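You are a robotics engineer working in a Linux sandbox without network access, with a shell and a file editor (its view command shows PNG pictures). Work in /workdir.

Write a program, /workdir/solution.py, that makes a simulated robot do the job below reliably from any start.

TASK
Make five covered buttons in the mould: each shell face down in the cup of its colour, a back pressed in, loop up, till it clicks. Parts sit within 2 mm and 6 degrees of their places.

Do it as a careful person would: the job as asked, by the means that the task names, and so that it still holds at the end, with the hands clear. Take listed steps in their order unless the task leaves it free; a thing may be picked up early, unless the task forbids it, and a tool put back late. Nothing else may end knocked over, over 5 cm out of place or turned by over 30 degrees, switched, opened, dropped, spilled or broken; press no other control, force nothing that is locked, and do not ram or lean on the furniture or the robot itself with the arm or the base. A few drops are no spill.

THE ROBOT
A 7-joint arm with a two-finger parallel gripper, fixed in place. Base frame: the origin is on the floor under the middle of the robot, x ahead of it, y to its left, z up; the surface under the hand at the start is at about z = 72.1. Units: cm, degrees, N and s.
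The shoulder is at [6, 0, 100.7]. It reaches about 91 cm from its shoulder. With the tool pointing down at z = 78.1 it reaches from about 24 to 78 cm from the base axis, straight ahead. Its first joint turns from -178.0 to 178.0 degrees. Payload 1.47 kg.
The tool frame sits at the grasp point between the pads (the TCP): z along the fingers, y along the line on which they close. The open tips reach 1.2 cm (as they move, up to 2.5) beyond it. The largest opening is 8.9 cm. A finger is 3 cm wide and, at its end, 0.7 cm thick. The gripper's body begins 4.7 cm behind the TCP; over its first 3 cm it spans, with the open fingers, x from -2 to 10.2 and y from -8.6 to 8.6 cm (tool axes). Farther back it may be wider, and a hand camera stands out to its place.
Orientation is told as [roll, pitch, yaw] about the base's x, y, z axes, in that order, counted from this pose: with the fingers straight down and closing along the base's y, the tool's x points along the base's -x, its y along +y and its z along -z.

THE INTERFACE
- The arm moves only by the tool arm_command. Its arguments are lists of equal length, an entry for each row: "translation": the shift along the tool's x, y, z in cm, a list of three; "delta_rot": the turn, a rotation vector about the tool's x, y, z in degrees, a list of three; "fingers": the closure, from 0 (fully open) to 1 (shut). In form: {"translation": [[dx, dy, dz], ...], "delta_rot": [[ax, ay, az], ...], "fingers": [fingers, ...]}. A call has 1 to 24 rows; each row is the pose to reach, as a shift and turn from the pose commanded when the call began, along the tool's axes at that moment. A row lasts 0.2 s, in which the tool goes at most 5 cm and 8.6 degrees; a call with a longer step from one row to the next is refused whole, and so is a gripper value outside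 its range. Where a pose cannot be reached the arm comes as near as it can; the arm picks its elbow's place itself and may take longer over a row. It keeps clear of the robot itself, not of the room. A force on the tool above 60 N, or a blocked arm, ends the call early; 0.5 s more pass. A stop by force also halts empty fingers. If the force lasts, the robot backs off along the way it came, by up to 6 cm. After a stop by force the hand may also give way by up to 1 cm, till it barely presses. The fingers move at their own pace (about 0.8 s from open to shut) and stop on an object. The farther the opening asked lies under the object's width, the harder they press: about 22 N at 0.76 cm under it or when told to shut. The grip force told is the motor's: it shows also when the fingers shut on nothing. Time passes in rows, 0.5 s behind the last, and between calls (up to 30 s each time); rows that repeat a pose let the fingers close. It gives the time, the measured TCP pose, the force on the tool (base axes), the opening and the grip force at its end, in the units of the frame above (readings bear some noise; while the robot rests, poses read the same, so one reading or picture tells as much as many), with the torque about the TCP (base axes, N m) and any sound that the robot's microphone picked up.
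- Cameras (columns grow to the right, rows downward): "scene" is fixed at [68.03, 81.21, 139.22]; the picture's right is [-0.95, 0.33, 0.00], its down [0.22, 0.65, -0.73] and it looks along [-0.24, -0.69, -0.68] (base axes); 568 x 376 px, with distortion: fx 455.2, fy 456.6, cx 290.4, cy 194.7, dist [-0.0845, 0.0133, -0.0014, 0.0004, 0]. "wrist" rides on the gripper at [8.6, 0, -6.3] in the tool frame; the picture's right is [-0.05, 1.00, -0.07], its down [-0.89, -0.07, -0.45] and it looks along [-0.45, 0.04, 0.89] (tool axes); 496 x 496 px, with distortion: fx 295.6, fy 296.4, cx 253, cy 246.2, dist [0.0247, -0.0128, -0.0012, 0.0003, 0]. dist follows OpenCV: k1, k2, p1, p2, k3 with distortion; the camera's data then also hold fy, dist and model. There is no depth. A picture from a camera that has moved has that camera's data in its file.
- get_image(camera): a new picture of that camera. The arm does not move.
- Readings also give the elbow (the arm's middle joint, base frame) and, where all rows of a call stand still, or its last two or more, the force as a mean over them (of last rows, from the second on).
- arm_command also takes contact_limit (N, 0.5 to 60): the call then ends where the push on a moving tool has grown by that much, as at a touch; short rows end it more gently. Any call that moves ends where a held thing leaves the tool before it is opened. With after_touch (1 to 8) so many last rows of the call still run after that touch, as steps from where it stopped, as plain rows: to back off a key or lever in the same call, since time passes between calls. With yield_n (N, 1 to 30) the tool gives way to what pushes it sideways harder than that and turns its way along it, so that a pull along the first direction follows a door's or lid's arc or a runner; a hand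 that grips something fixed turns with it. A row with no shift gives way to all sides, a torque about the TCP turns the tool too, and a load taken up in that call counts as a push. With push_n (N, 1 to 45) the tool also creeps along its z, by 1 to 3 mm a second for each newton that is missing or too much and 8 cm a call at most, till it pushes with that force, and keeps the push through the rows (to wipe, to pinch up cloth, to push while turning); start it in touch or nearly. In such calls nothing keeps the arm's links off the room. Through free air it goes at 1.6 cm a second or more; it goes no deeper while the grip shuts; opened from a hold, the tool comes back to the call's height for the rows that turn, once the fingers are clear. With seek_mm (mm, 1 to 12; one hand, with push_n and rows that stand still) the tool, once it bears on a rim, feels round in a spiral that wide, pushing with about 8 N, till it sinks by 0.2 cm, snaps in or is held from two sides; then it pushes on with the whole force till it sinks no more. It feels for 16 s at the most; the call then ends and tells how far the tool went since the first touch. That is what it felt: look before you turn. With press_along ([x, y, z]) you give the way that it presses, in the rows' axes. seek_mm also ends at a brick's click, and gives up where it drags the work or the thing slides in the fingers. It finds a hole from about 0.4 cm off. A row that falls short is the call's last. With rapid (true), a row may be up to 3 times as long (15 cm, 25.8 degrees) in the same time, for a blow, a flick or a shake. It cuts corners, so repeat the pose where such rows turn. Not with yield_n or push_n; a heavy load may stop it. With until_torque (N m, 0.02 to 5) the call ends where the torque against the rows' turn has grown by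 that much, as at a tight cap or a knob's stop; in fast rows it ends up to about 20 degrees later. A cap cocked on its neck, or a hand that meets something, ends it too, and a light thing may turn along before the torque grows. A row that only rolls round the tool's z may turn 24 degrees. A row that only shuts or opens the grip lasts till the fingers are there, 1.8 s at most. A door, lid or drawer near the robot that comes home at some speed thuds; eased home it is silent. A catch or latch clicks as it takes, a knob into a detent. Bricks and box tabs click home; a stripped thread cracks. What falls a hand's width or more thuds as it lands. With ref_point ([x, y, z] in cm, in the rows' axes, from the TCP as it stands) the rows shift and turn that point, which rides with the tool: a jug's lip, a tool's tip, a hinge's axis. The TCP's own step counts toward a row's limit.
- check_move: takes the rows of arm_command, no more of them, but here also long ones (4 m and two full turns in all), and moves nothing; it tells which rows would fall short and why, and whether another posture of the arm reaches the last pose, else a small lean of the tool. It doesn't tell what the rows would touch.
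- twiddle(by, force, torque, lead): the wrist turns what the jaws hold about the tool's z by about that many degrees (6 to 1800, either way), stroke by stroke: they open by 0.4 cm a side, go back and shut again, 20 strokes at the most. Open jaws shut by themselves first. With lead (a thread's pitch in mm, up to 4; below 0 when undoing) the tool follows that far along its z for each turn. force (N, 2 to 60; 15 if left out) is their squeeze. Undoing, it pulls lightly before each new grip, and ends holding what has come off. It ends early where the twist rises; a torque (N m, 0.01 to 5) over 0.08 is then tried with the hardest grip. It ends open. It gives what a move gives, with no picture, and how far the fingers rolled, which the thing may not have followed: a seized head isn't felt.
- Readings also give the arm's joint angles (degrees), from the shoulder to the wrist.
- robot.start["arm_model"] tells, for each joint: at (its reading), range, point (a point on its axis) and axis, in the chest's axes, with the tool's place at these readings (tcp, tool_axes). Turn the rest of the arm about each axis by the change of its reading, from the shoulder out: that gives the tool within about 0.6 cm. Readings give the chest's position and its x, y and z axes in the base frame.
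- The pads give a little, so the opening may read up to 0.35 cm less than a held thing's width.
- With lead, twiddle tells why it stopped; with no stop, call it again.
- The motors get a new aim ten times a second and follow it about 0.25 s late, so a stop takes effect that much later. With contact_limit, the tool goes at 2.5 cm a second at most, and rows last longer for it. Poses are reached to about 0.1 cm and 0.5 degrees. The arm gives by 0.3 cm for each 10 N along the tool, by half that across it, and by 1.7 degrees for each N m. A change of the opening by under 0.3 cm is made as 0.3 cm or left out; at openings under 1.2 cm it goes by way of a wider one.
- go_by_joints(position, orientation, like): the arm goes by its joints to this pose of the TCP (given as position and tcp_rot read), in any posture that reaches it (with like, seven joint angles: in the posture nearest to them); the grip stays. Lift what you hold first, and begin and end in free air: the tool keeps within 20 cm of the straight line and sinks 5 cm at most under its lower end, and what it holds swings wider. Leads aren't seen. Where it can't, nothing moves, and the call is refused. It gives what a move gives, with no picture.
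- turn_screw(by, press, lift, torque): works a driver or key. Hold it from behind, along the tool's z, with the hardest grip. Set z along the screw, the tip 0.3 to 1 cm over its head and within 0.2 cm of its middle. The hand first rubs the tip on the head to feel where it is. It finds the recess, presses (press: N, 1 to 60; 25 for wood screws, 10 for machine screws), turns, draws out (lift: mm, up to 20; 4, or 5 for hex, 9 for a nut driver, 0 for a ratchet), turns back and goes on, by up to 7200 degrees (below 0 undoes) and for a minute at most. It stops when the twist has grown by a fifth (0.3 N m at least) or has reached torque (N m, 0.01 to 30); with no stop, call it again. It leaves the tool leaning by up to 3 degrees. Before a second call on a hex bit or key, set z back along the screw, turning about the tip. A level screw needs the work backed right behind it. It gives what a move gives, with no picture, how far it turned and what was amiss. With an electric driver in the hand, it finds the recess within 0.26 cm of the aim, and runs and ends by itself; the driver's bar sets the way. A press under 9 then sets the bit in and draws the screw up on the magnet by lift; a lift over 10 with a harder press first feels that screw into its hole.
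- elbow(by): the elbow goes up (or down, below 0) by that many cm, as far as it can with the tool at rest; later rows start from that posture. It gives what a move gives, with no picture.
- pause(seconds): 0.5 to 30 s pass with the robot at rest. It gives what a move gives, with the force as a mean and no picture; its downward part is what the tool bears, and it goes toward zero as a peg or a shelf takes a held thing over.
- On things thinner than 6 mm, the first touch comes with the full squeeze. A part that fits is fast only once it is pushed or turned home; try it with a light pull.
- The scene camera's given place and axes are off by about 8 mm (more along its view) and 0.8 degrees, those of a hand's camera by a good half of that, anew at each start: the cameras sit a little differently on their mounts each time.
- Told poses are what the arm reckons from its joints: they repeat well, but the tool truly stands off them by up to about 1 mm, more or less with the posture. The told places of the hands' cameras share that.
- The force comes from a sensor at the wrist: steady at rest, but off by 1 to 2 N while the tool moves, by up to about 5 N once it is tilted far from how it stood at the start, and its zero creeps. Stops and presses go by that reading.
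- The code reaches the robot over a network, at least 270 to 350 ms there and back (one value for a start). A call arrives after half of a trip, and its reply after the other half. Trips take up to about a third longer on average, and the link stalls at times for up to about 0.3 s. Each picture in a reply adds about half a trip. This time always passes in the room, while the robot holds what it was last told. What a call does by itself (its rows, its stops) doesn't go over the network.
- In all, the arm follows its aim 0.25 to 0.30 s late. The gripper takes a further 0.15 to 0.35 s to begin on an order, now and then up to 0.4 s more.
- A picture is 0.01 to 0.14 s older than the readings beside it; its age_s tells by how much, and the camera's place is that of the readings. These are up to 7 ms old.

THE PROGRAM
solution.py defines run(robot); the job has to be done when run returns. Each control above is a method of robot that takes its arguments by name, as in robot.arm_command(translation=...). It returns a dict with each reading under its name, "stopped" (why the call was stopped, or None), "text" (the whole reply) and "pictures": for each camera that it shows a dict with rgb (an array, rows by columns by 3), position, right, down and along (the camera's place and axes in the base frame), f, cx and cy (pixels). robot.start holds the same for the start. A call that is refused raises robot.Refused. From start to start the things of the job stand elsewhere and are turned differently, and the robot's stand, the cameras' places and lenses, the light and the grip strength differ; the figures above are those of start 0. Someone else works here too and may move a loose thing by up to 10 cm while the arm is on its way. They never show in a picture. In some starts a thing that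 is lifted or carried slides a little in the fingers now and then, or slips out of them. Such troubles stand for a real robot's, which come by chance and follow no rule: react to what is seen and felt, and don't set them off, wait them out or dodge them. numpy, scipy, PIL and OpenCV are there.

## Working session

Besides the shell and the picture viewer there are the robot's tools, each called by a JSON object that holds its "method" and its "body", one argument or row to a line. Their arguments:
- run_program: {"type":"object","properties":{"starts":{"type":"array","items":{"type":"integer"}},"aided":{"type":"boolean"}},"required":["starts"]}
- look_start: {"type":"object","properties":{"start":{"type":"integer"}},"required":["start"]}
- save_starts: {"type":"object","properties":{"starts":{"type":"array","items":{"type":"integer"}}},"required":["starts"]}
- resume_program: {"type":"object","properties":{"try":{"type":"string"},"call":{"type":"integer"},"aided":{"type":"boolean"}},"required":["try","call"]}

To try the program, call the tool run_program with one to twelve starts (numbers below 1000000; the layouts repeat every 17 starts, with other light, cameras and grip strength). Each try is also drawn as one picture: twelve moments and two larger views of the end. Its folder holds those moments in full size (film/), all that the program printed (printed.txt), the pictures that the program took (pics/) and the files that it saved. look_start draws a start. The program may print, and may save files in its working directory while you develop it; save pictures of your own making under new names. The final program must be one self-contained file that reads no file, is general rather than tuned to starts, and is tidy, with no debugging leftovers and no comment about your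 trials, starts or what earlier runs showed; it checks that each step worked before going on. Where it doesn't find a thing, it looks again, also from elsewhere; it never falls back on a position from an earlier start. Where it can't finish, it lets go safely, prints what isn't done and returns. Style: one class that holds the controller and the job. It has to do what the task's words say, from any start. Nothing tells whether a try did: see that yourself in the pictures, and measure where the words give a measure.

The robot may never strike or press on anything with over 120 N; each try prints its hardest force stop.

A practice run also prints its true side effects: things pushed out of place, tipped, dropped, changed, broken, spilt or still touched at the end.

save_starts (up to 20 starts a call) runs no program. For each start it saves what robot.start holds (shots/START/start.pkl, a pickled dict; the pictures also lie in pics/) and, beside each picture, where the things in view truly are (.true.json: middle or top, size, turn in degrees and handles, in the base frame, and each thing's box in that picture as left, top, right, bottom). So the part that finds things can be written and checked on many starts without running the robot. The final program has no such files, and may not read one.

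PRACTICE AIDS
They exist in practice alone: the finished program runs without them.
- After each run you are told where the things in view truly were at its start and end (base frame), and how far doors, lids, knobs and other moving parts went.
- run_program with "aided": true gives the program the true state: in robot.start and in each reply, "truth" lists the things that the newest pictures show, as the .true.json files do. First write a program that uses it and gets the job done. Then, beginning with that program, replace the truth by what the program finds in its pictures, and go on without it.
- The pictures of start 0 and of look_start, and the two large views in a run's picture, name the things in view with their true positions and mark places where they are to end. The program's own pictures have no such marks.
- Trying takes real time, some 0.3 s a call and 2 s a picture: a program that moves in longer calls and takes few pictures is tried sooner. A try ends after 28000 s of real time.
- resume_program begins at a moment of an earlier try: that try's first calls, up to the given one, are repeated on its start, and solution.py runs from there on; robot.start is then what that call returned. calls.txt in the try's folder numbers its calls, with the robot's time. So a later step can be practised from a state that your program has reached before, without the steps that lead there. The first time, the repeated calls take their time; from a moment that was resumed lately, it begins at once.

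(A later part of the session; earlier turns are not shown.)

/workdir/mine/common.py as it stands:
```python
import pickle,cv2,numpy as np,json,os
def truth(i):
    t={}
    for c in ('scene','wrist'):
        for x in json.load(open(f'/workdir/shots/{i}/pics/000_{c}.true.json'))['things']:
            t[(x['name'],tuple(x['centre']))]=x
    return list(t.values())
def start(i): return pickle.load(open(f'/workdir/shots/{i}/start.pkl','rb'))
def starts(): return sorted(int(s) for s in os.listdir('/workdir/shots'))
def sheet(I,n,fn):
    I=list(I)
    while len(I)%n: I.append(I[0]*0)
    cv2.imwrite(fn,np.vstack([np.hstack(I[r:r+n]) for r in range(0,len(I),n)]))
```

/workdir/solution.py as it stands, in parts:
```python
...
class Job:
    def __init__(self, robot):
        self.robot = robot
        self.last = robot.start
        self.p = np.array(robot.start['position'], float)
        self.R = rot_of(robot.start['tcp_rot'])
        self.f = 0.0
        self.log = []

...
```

```bash
cd /workdir/mine; python3 -c "
from common import *
LAY={}
for i in starts():
    for x in truth(i):
        L=LAY.setdefault(i%17,[])
        if not any(y['name']==x['name'] and np.linalg.norm(np.subtract(y['centre'],x['centre']))<0.5 for y in L): L.append(x)
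pickle.dump(LAY,open('layouts.pkl','wb'))
I=[]
for l in range(17):
    im=np.full((400,400,3),255,np.uint8)
    P=lambda p:(int(350-p[1]*4),int(395-p[0]*4))
    cv2.circle(im,P((6,0)),int(71*4),(200,200,200),1)
    for x in LAY[l]:
        c=x['centre'];n=x['name']
        if 'shell' in n: cv2.circle(im,P(c),int(x['size'][0]*2),dict(red=(0,0,255),green=(0,160,0),blue=(255,0,0),yellow=(0,200,230),pink=(200,120,255),grey=(120,120,120))[n.split()[0]],-1)
        elif 'back' in n: cv2.circle(im,P(c),int(x['size'][0]*2),(0,0,0),1)
        elif 'corners' in x: cv2.polylines(im,[np.array([P(q) for q in x['corners']])],True,(0,0,0),1)
        else:
            s=x['size'];a=np.radians(x['yaw']);
            if x.get('tilt')==90: cv2.circle(im,P(c),int(s[1]*2),(255,0,255),2)
            else:
                u=np.array([np.cos(a),np.sin(a)])*s[0]/2;v=np.array([-np.sin(a),np.cos(a)])*s[1]/2
                cv2.polylines(im,[np.array([P(c[:2]+i*u+j*v) for i,j in((1,1),(1,-1),(-1,-1),(-1,1))])],True,(0,0,0),1)
    cv2.putText(im,str(l),(5,25),0,0.9,(0,0,0),2); cv2.rectangle(im,(0,0),(399,399),(0,0,0))
    I.append(im)
    print(l,len(LAY[l]),[ (x['name'],x['centre'],x.get('size')) for x in LAY[l] if 'button' not in x['name']])
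sheet(I,5,'lay.png')
S=[];W=[]
for i in (22,39,56,29,46,31,48,20,37):
    d=start(i);s=d['pictures']['scene']['rgb'][:,:,::-1].copy();cv2.putText(s,str(i),(5,25),0,0.9,(0,255,255),2);S.append(s)
sheet(S,3,'s.png')
"
```

```text
0 13 [('lint roller', [68.3, 35.6, 74.6], [20.9, 4.9, 4.9])]
1 14 [('small green basket', [82.6, 5.1, 74.8], [17.5, 13.9, 5.5]), ('lint roller', [56.4, 51.2, 82.7], [21.4, 5.1, 5.1])]
2 12 []
3 13 [('lint roller', [45.0, 59.8, 82.4], [20.7, 4.9, 4.9])]
4 13 [('lint roller', [56.6, 49.1, 73.8], [23.2, 5.5, 5.5])]
5 14 [('lint roller', [60.5, 38.6, 75.5], [21.8, 5.2, 5.2]), ('bare quilted pillow', [32.2, 82.2, 77.9], None)]
6 14 [('lint roller', [46.1, 47.3, 75.2], [20.2, 4.8, 4.8]), ('small green basket', [68.3, 21.8, 76.0], [20.6, 16.2, 6.5])]
7 13 [('lint roller', [39.7, 64.8, 74.6], [22.4, 5.3, 5.3])]
8 13 [('lint roller', [50.0, 45.8, 73.6], [20.1, 4.8, 4.8])]
9 13 [('lint roller', [58.1, 56.7, 73.5], [21.3, 5.1, 5.1])]
10 14 [('lint roller', [52.0, 44.8, 73.7], [20.1, 4.8, 4.8]), ('small green basket', [80.6, 17.6, 74.3], [18.8, 14.8, 5.9])]
11 13 [('lint roller', [66.1, 36.2, 82.4], [21.7, 5.1, 5.1])]
12 13 [('lint roller', [48.7, 57.6, 75.0], [22.4, 5.3, 5.3])]
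13 13 [('lint roller', [62.7, 42.1, 73.5], [20.4, 4.8, 4.8])]
14 14 [('lint roller', [46.4, 54.8, 83.3], [21.8, 5.2, 5.2]), ('small green basket', [72.9, 26.5, 75.6], [20.3, 16.0, 6.4])]
15 14 [('lint roller', [48.3, 45.8, 74.5], [22.4, 5.3, 5.3]), ('small green basket', [86.7, 14.3, 74.8], [19.1, 15.1, 6.0])]
16 14 [('small green basket', [79.6, 35.9, 76.0], [20.3, 16.0, 6.4]), ('lint roller', [40.9, 66.0, 84.0], [22.5, 5.3, 5.3])]
```

View /workdir/mine/lay.png

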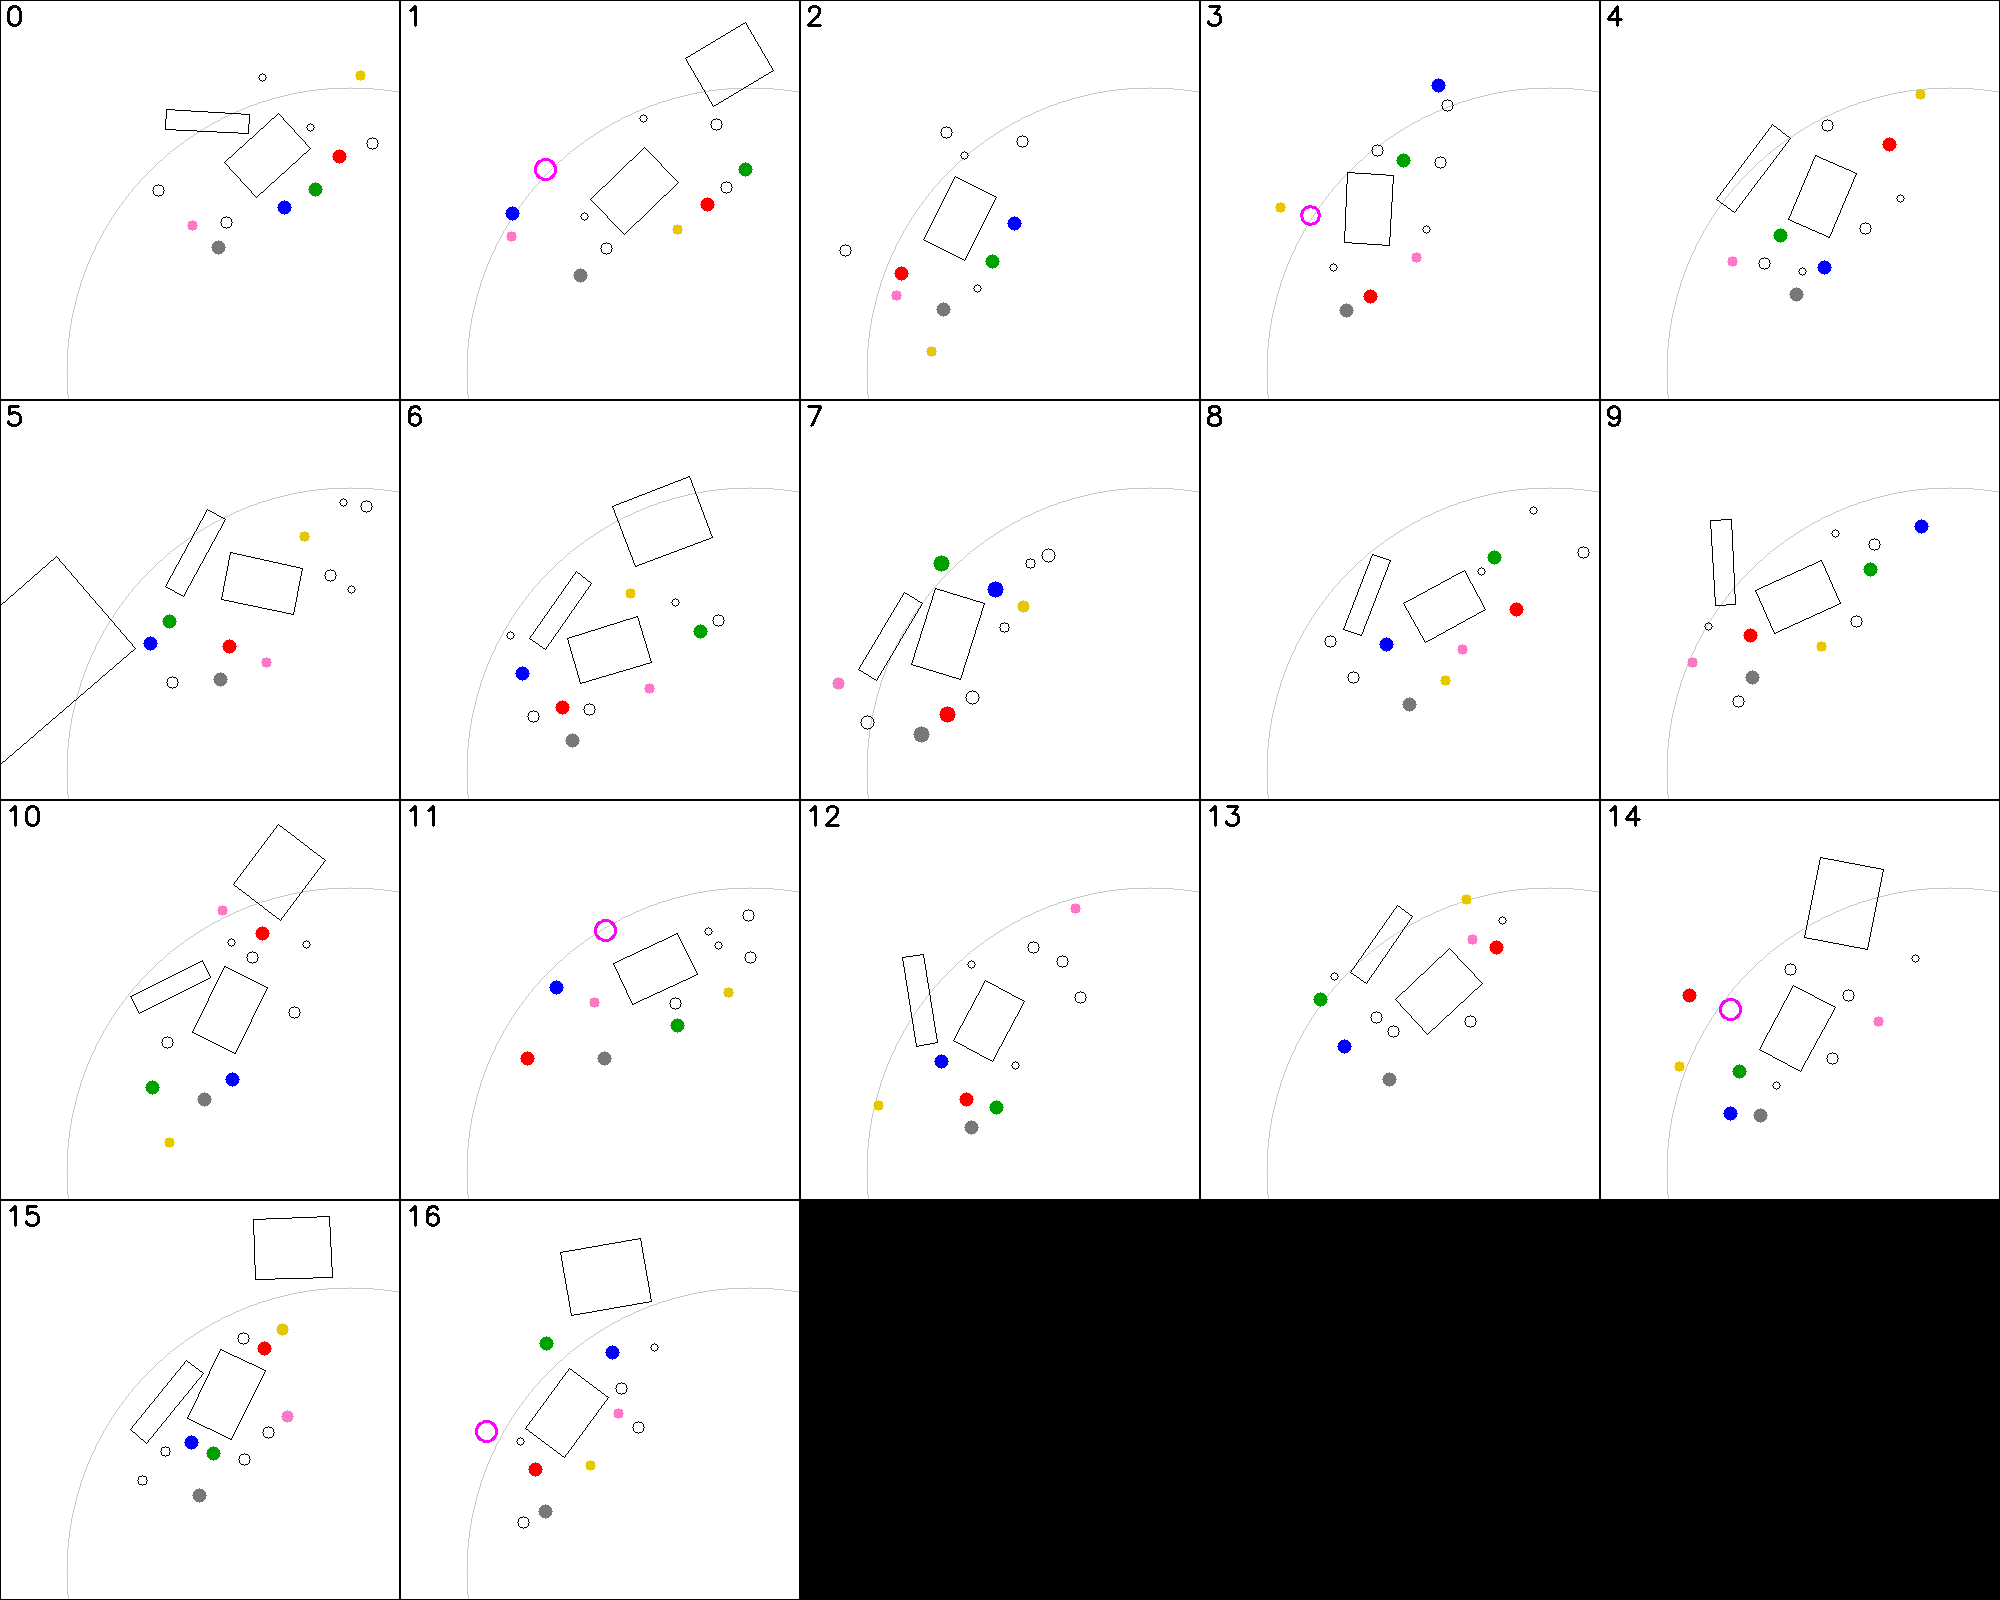

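View /workdir/mine/s.png

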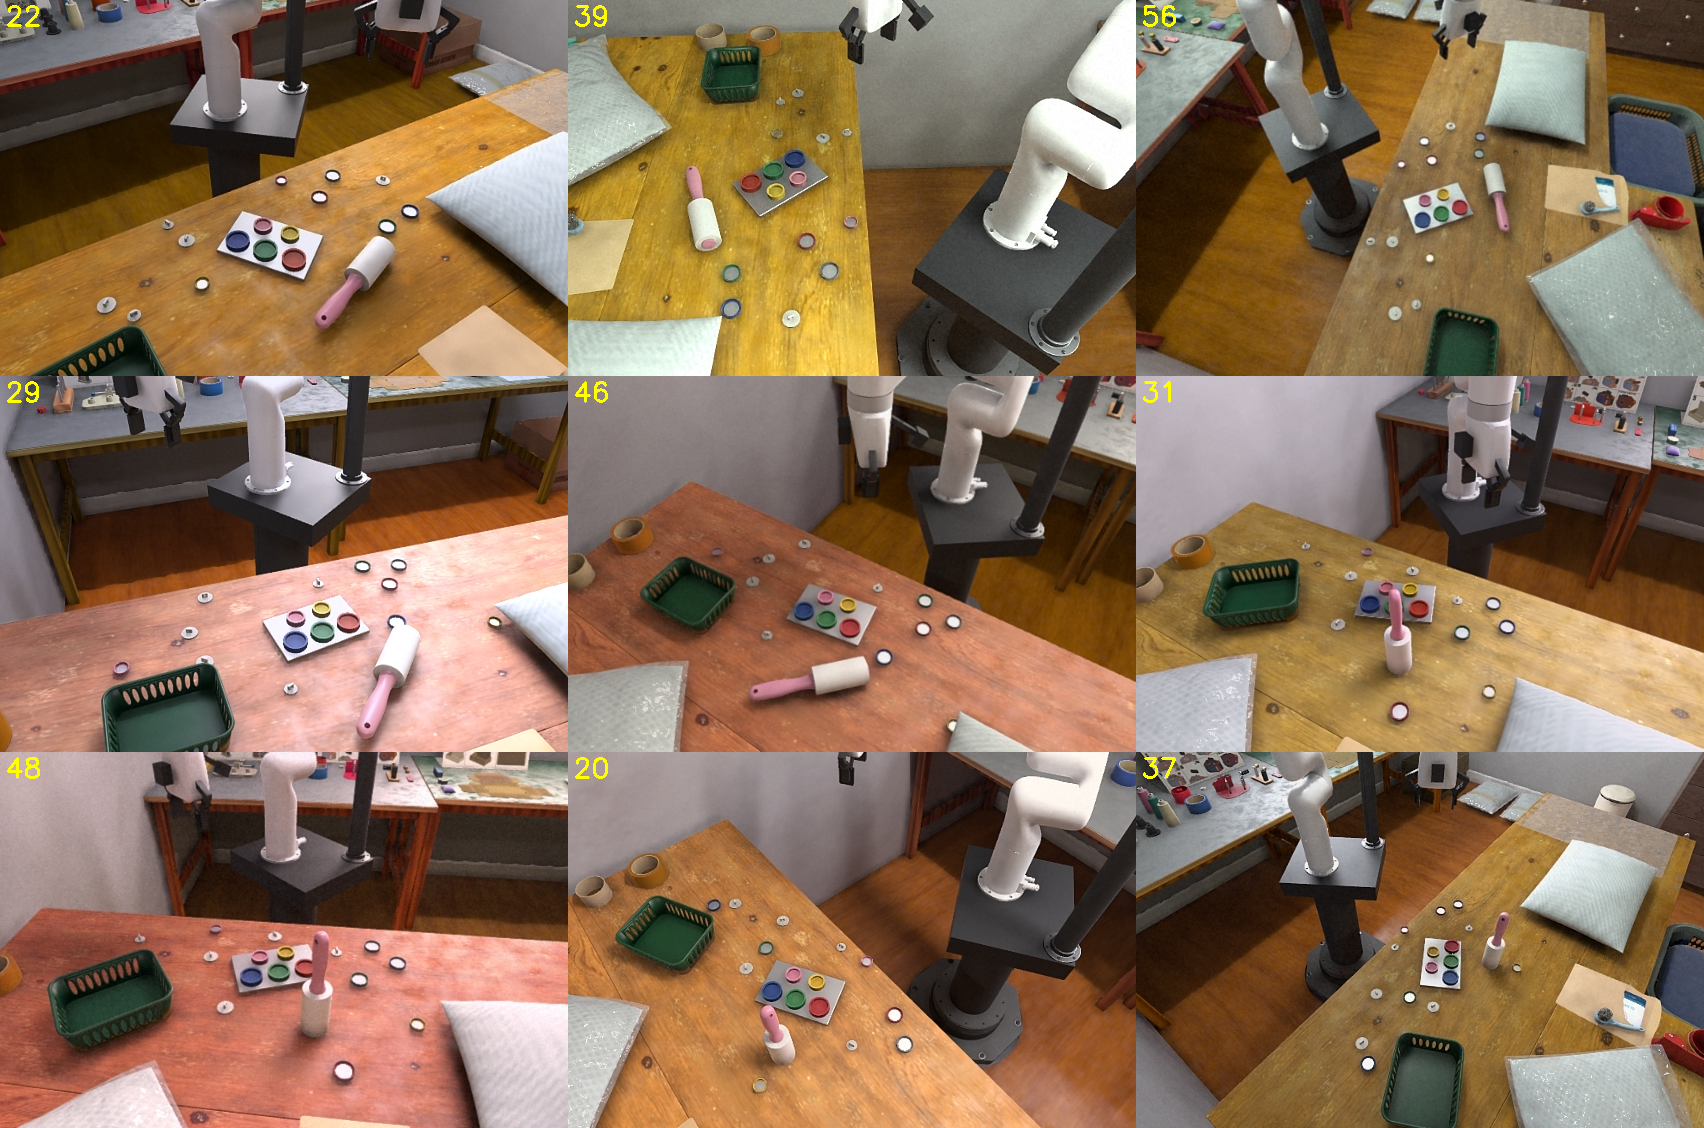

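```bash
cd /workdir/mine; cat > geo.py <<'EOF'
from common import *
from scipy.spatial.transform import Rotation as Rot
from scipy.optimize import least_squares
DOWN=np.diag([-1.,1,-1])
def rot_of(rpy): return Rot.from_euler('xyz',rpy,degrees=True).as_matrix()@DOWN
class View:
    def __init__(s,p):
        s.rgb=p['rgb']; s.img=p['rgb'].astype(np.float32)
        s.c0=np.array(p['position'],float); s.R0=Rot.from_matrix(np.array([p['right'],p['down'],p['along']]).T).as_matrix()
        s.f=np.array([p['f'],p.get('fy',p['f'])]); s.pp=np.array([p['cx'],p['cy']]); s.d=np.array(p.get('dist',np.zeros(5)))
        s.fix(np.zeros(6))
    def fix(s,x):
        s.c=s.c0+s.R0@x[:3]; s.R=s.R0@Rot.from_rotvec(x[3:6],degrees=True).as_matrix(); return s
    def project(s,P):
        q=(np.asarray(P)-s.c)@s.R; x=q[...,0]/q[...,2]; y=q[...,1]/q[...,2]; r=x*x+y*y
        k1,k2,p1,p2,k3=s.d; g=1+r*(k1+r*(k2+r*k3))
        return np.stack([x*g+2*p1*x*y+p2*(r+2*x*x), y*g+p1*(r+2*y*y)+2*p2*x*y],-1)*s.f+s.pp
    def sample(s,uv):
        return cv2.remap(s.img,uv[...,0].astype(np.float32),uv[...,1].astype(np.float32),cv2.INTER_CUBIC,borderMode=cv2.BORDER_REPLICATE)
    def ray(s,uv):
        K=np.array([[s.f[0],0,s.pp[0]],[0,s.f[1],s.pp[1]],[0,0,1]])
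        n=cv2.undistortPoints(np.array(uv,float).reshape(-1,1,2),K,s.d).reshape(-1,2)
        return np.c_[n,np.ones(len(n))]@s.R.T
    def hit(s,uv,z):
        d=s.ray(uv); return s.c+d*((z-s.c[2])/d[:,2:])
def circ(c,r,a): return np.asarray(c)+r*np.stack([np.cos(a),np.sin(a),0*a],-1)
def edges(v,c,r,a,w):
    uv=v.project(circ(c,r,a)); t=v.project(circ(c,r,a+1e-3))-uv; n=np.stack([t[:,1],-t[:,0]],-1); n/=np.linalg.norm(n,axis=1)[:,None]
    s=np.arange(-w,w+.01,.125)
    P=uv[:,None]+n[:,None]*s[None,:,None]
    g=np.linalg.norm(v.sample(P+n[:,None]*.75)-v.sample(P-n[:,None]*.75),axis=-1)
    k=g.argmax(1); ok=(k>0)&(k<len(s)-1)&(g.max(1)>12)&(uv.min(1)>4)&(uv.max(1)<491)
    return a[ok],(uv+n*s[k][:,None])[ok],n[ok]
EOF
cat > m1.py <<'EOF'
from geo import *
L=pickle.load(open('../runs/002_start0/log.pkl','rb'))
V=[View(r['pictures']['wrist']) for _,_,r in L]
px=[(331,211),(257,245),(188,276),(262,156),(183,195)]
C=V[0].hit(px,74.6); print(C)
x=np.r_[np.zeros(6),C[:,:2].ravel(),2.35,1.92,74.6,1.7]
A=np.linspace(0,2*np.pi,72,endpoint=False)
for it,(w,vs) in enumerate([(5,[0]),(4,[0,1]),(4,[0,1,2,4]),(4,range(5)),(3,range(5)),(2,range(5)),(1.5,range(5))]):
    obs=[]
    for i in vs:
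        v=V[i].fix(x)
        for k in range(5):
            r=x[16+(k>2)]
            for low in (0,1):
                c=np.r_[x[6+2*k:8+2*k],x[18]-low*x[19]]
                a=A
                if low:
                    P=circ(c,r,A); d=v.c-P; d/=np.linalg.norm(d,axis=1)[:,None]; a=A[((P-c)*d).sum(1)/r>0.2]
                    if len(a)==0: continue
                obs.append((i,k,low)+edges(v,c,r,a,w))
    def res(x):
        for v in V[:5]: v.fix(x)
        return np.concatenate([((V[i].project(circ(np.r_[x[6+2*k:8+2*k],x[18]-low*x[19]],x[16+(k>2)],a))-uv)*n).sum(1) for i,k,low,a,uv,n in obs]+[x[:3]/.25,x[3:6]/.25,[(x[18]-74.57)/0.02]])
    s=least_squares(res,x,loss='soft_l1',f_scale=.3); x=s.x
    print(np.median(abs(s.fun)),x[:6].round(3),x[16:].round(3))
c=x[6:16].reshape(5,2)-[59.8,20.6]; a=np.radians(-48); print((c@np.array([[np.cos(a),-np.sin(a)],[np.sin(a),np.cos(a)]])).round(3))
print(np.linalg.norm(c[:,None]-c,axis=-1).round(3))
np.save('x0.npy',x)
I=[]
for i in (2,3,4,1):
    v=V[i].fix(x); im=cv2.resize(v.rgb[:,:,::-1],None,fx=2,fy=2,interpolation=cv2.INTER_CUBIC)
    for k in range(5):
        r=x[16+(k>2)]
        for rr,dz in ((r,0),(r,-x[19]),(r-.3,0),(r-.45,-.15),(r-.45,-.7)):
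            for p in v.project(circ(np.r_[x[6+2*k:8+2*k],x[18]+dz],rr,A[::2])): cv2.circle(im,tuple(((p*2+.5)*16).astype(int)),8,(255,255,255),-1,cv2.LINE_AA,4)
    I.append(im[150:900])
sheet(I,2,'o.png')
EOF
python3 m1.py
```

```text
[[57.51152203 26.46833168 74.6       ]
 [61.50500177 22.13942331 74.6       ]
 [65.45567282 17.7809889  74.6       ]
 [55.29746645 20.51209873 74.6       ]
 [59.25012731 16.15940293 74.6       ]]
0.4611840749505407 [-0.    -0.     0.     0.08  -0.077 -0.026] [ 2.308  1.941 74.57   0.162]
0.7002826543954168 [ 0.     0.012 -0.024  0.099  0.358  0.041] [ 2.329  1.951 74.57   0.162]
0.6278079129314353 [ 0.005  0.225  0.223  0.019 -0.033  0.505] [ 2.307  1.93  74.573  0.177]
0.616439703576343 [ 0.012  0.196  0.175 -0.144 -0.091  0.692] [ 2.321  1.937 74.588  0.136]
0.5115016443003135 [ 0.015  0.192  0.185 -0.173 -0.09   0.685] [2.3170e+00 1.9360e+00 7.4592e+01 4.4000e-02]
0.367084546279979 [ 0.019  0.195  0.193 -0.152 -0.064  0.645] [2.3080e+00 1.9340e+00 7.4598e+01 4.0000e-03]
0.2963604858679622 [ 0.019  0.193  0.203 -0.151 -0.047  0.642] [2.2990e+00 1.9320e+00 7.4602e+01 3.0000e-03]
[[-5.59   2.28 ]
 [ 0.023  2.191]
 [ 5.679  2.151]
 [-2.862 -2.965]
 [ 3.062 -3.05 ]]
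[[ 0.     5.614 11.269  5.912 10.162]
 [ 5.614  0.     5.656  5.909  6.058]
 [11.269  5.656  0.     9.956  5.822]
 [ 5.912  5.909  9.956  0.     5.924]
 [10.162  6.058  5.822  5.924  0.   ]]
```

View /workdir/mine/o.png

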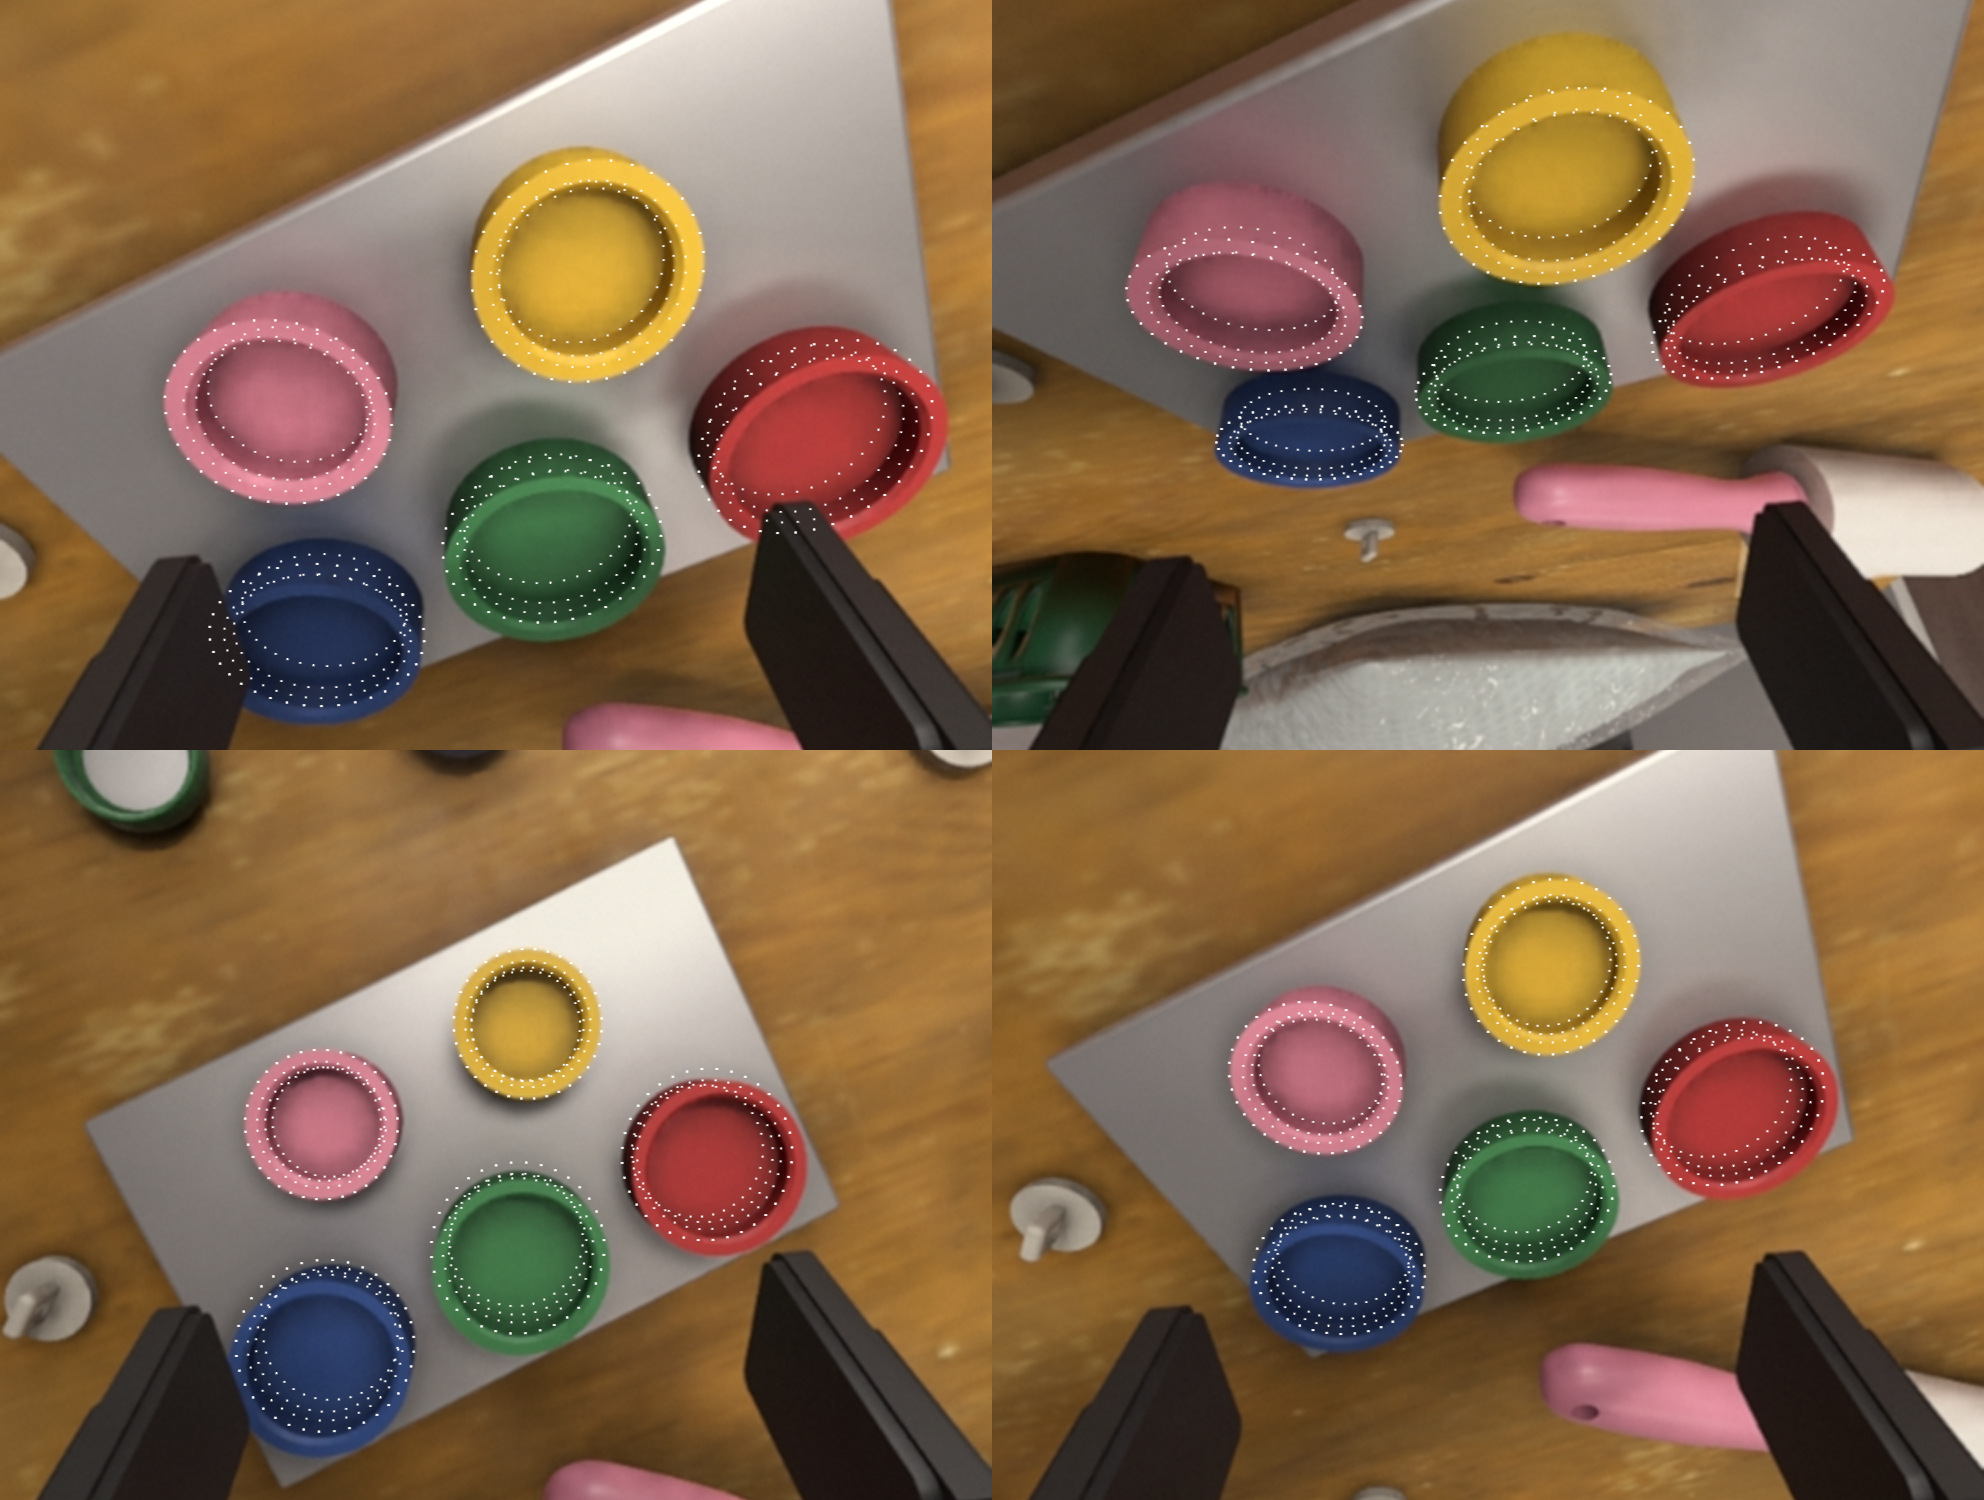

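```bash
cd /workdir/mine; python3 - <<'EOF'
s=open('m1.py').read()
s=s.replace("x=np.r_[np.zeros(6),C[:,:2].ravel(),2.35,1.92,74.6,1.7]","""a=np.radians(-48); C=np.array([[-5.8,2.75],[.1,2.7],[6,2.65],[-2.86,-2.97],[3.06,-3.05]])@np.array([[np.cos(a),np.sin(a)],[-np.sin(a),np.cos(a)]])+[59.8,20.6]
x=np.r_[[ 0.019,0.193,0.203,-0.151,-0.047,0.642],C[:,:2].ravel(),2.38,1.93,74.6,1.65]""").replace("[(5,[0]),(4,[0,1]),(4,[0,1,2,4]),(4,range(5))","[(5,range(5)),(4,range(5))")
open('m1.py','w').write(s)
EOF
python3 m1.py
```

```text
[[57.51152203 26.46833168 74.6       ]
 [61.50500177 22.13942331 74.6       ]
 [65.45567282 17.7809889  74.6       ]
 [55.29746645 20.51209873 74.6       ]
 [59.25012731 16.15940293 74.6       ]]
0.298785761052325 [ 0.032  0.153  0.21  -0.178  0.013  0.47 ] [ 2.373  1.931 74.595  1.245]
0.2724557077641645 [ 0.026  0.163  0.207 -0.133  0.03   0.447] [ 2.371  1.929 74.602  1.26 ]
0.25016211637890917 [ 0.025  0.164  0.207 -0.128  0.035  0.442] [ 2.37   1.929 74.602  1.261]
0.2464886453465096 [ 0.021  0.17   0.213 -0.101  0.031  0.434] [ 2.367  1.927 74.603  1.262]
0.2395033121873182 [ 0.024  0.169  0.214 -0.097  0.02   0.44 ] [ 2.364  1.926 74.603  1.263]
[[-5.791  2.741]
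 [ 0.12   2.683]
 [ 6.033  2.629]
 [-2.885 -2.998]
 [ 3.024 -3.06 ]]
[[ 0.     5.911 11.825  6.433 10.553]
 [ 5.911  0.     5.914  6.426  6.436]
 [11.825  5.914  0.    10.545  6.437]
 [ 6.433  6.426 10.545  0.     5.909]
 [10.553  6.436  6.437  5.909  0.   ]]
```

View /workdir/mine/o.png

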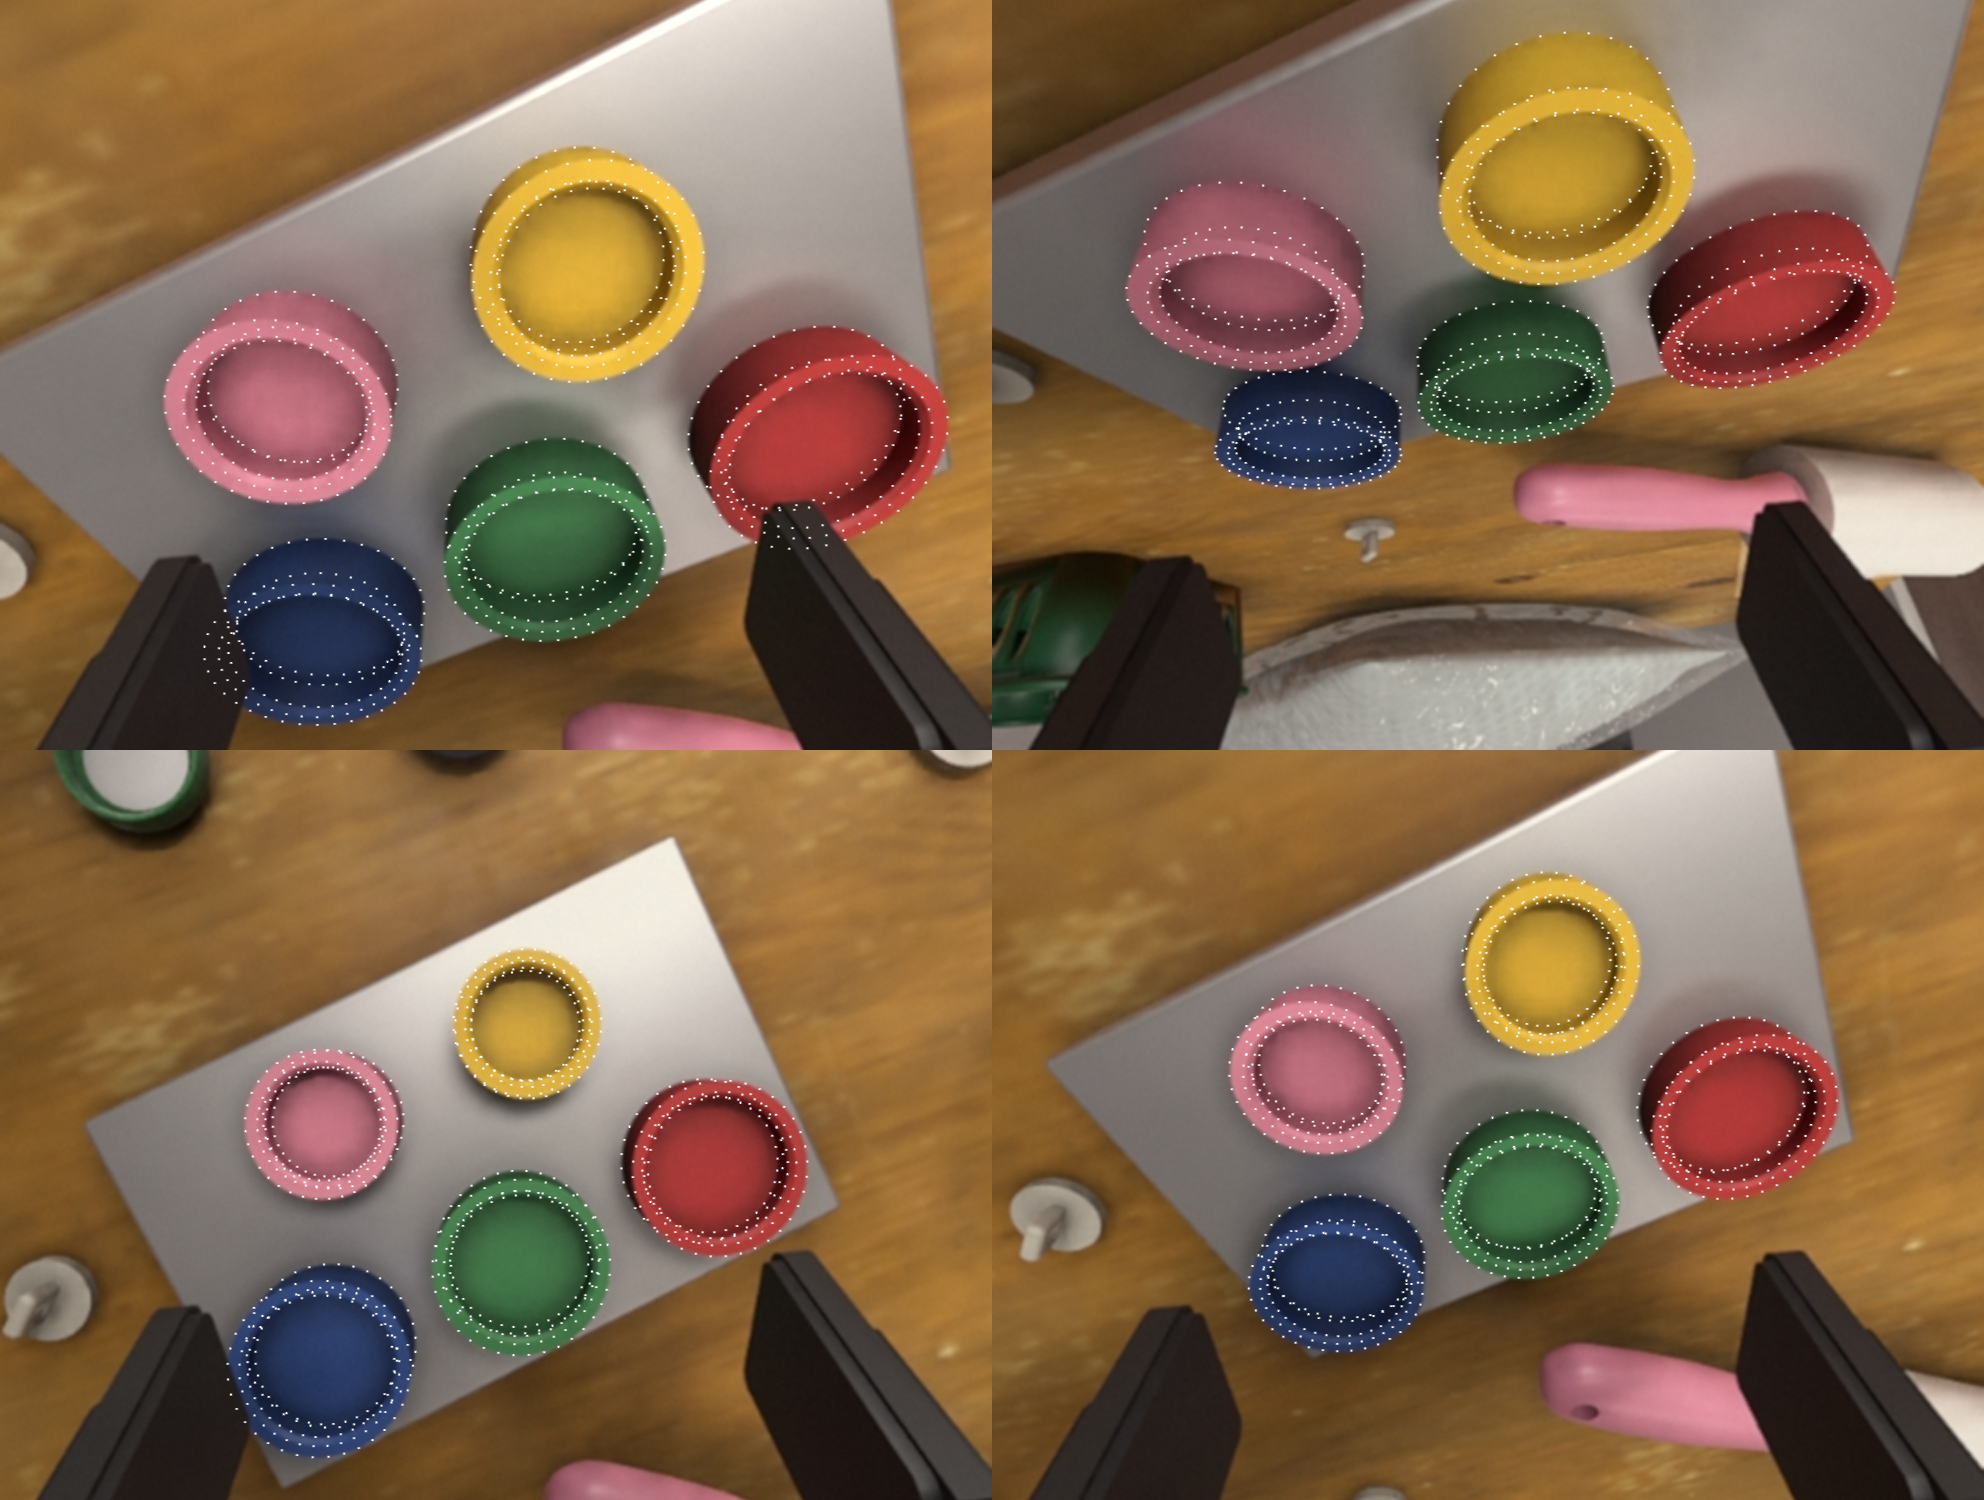

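```bash
cd /workdir/mine; cat > m2.py <<'EOF'
from geo import *
L=pickle.load(open('../runs/002_start0/log.pkl','rb'))
x0=np.load('x0.npy')
V=[View(r['pictures']['wrist']).fix(x0) for _,_,r in L]
z0=74.603-2.463; s=.985
A=np.linspace(0,2*np.pi,72,endpoint=False)
def fit(c,r,h,vs,ws=(6,4,3,2,1.5),side=None):
    x=np.r_[c,z0+h,r]
    for w in ws:
        obs=[]
        for i in vs:
            a=A
            if side is not None:
                P=circ(x[:3],x[3],A); d=V[i].c-P; d/=np.linalg.norm(d,axis=1)[:,None]; a=A[side*((P-x[:3])*d).sum(1)/x[3]>-0.1]
            obs.append((i,)+edges(V[i],x[:3],x[3],a,w))
        q=least_squares(lambda x:np.concatenate([((V[i].project(circ(x[:3],x[3],a))-uv)*n).sum(1) for i,a,uv,n in obs]),x,loss='cauchy',f_scale=.5); x=q.x
    print('xy',x[:2].round(3),'h %.3f r %.3f res %.2f'%((x[2]-z0)/s,x[3]/s,np.median(abs(q.fun)))); return x
print('grey floor');g=fit([37,33],1.35,.4,[8,9,10,11],side=-1)
print('pink floor');p=fit([42.5,39.3],.9,.4,[8,10,11],side=-1)
print('green floor');gr=fit([51.5,8.7],1.35,.4,[4,5,6,7],side=-1)
print('grey rim');fit(g[:2],1.87,1.08,[8,9,10,11],(2,1.5,1.5),side=-1)
print('pink rim');fit(p[:2],1.43,1.08,[8,10,11],(2,1.5,1.5),side=-1)
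print('back');b=fit([43.2,30.9],1.6,.4,[8,9,10,11],side=-1)
def crop(i,c,curves,half):
    v=V[i]; u=v.project(np.r_[c[:2],z0+.6]); k=600/(2*half)
    M=np.array([[k,0,300-k*u[0]],[0,k,300-k*u[1]]]); im=cv2.warpAffine(v.rgb[:,:,::-1],M,(600,600),flags=cv2.INTER_CUBIC)
    for P in curves:
        for q in v.project(P)@M[:,:2].T+M[:,2]: cv2.circle(im,tuple((q*16).astype(int)),12,(255,255,0),-1,cv2.LINE_AA,4)
    return im
def shell(c,r): return [circ(np.r_[c[:2],z0+h*s],rr*s,A[::2]) for rr,h in ((r,1.1),(r,0),(r-.25,.95),(r-.25,.4))]
def back(c):
    a=np.radians(33); u=np.array([np.cos(a),np.sin(a),0]); w=np.array([-u[1],u[0],0])
    K=[np.r_[c[:2],z0]+s*(u*.6*i+w*.2*j+[0,0,h]) for i in(-1,1) for j in (-1,1) for h in np.linspace(.45,1.65,5)]
    return [circ(np.r_[c[:2],z0+h*s],1.63*s,A[::2]) for h in (0,.45)]+[np.array(K)]
sheet([crop(7,gr,shell(gr,1.9),65),crop(10,p,shell(p,1.45),75),crop(10,g,shell(g,1.9),85),crop(9,b,back(b),50),crop(10,b,back(b),50),crop(11,b,back(b),40)],3,'o.png')
# fingers in tool frame
for i,pts in ((16,[(724-496,1307-992),(757-496,1305-992)]),(15,[(212,1307-992),(277,1303-992)])):
    a=L[i][1]; R=rot_of(a['tcp_rot']); c=R.T@(V[i].c-a['position']); d=V[i].ray(pts)@R
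    print(c+d*((2.5-c[2])/d[:,2:]))
i=9; a=L[i][1]; R=rot_of(a['tcp_rot']); c=R.T@(V[i].c-a['position'])
for y,pts in ((-4.435,[(106,358),(125,410),(106,495)]),(4.435,[(381,333),(372,385),(425,495)])):
    d=V[i].ray(pts)@R; print(c+d*((y-c[1])/d[:,1:2]))
EOF
python3 m2.py
```

```text
grey floor
xy [37.092 32.908] h 0.692 r 1.397 res 0.18
pink floor
xy [42.593 39.117] h 0.667 r 0.961 res 0.20
green floor
xy [51.5    8.576] h 0.679 r 1.406 res 0.32
grey rim
xy [37.077 32.923] h 1.110 r 1.887 res 0.31
pink rim
xy [42.602 39.15 ] h 1.126 r 1.432 res 0.16
back
xy [43.217 30.779] h 0.535 r 1.638 res 0.20
[[ 1.24940364 -0.59681424  2.5       ]
 [ 1.2048709   0.61981272  2.5       ]]
[[ 1.31531884 -1.18515509  2.5       ]
 [ 1.23131522  1.20657624  2.5       ]]
[[ 1.28891679 -4.435       0.90717931]
 [-1.17483092 -4.435       0.87591708]
 [-1.75089847 -4.435      -1.34617244]]
[[ 1.11786349  4.435       1.02114787]
 [-1.36088309  4.435       0.9913917 ]
 [-1.49154565  4.435      -2.3259731 ]]
```

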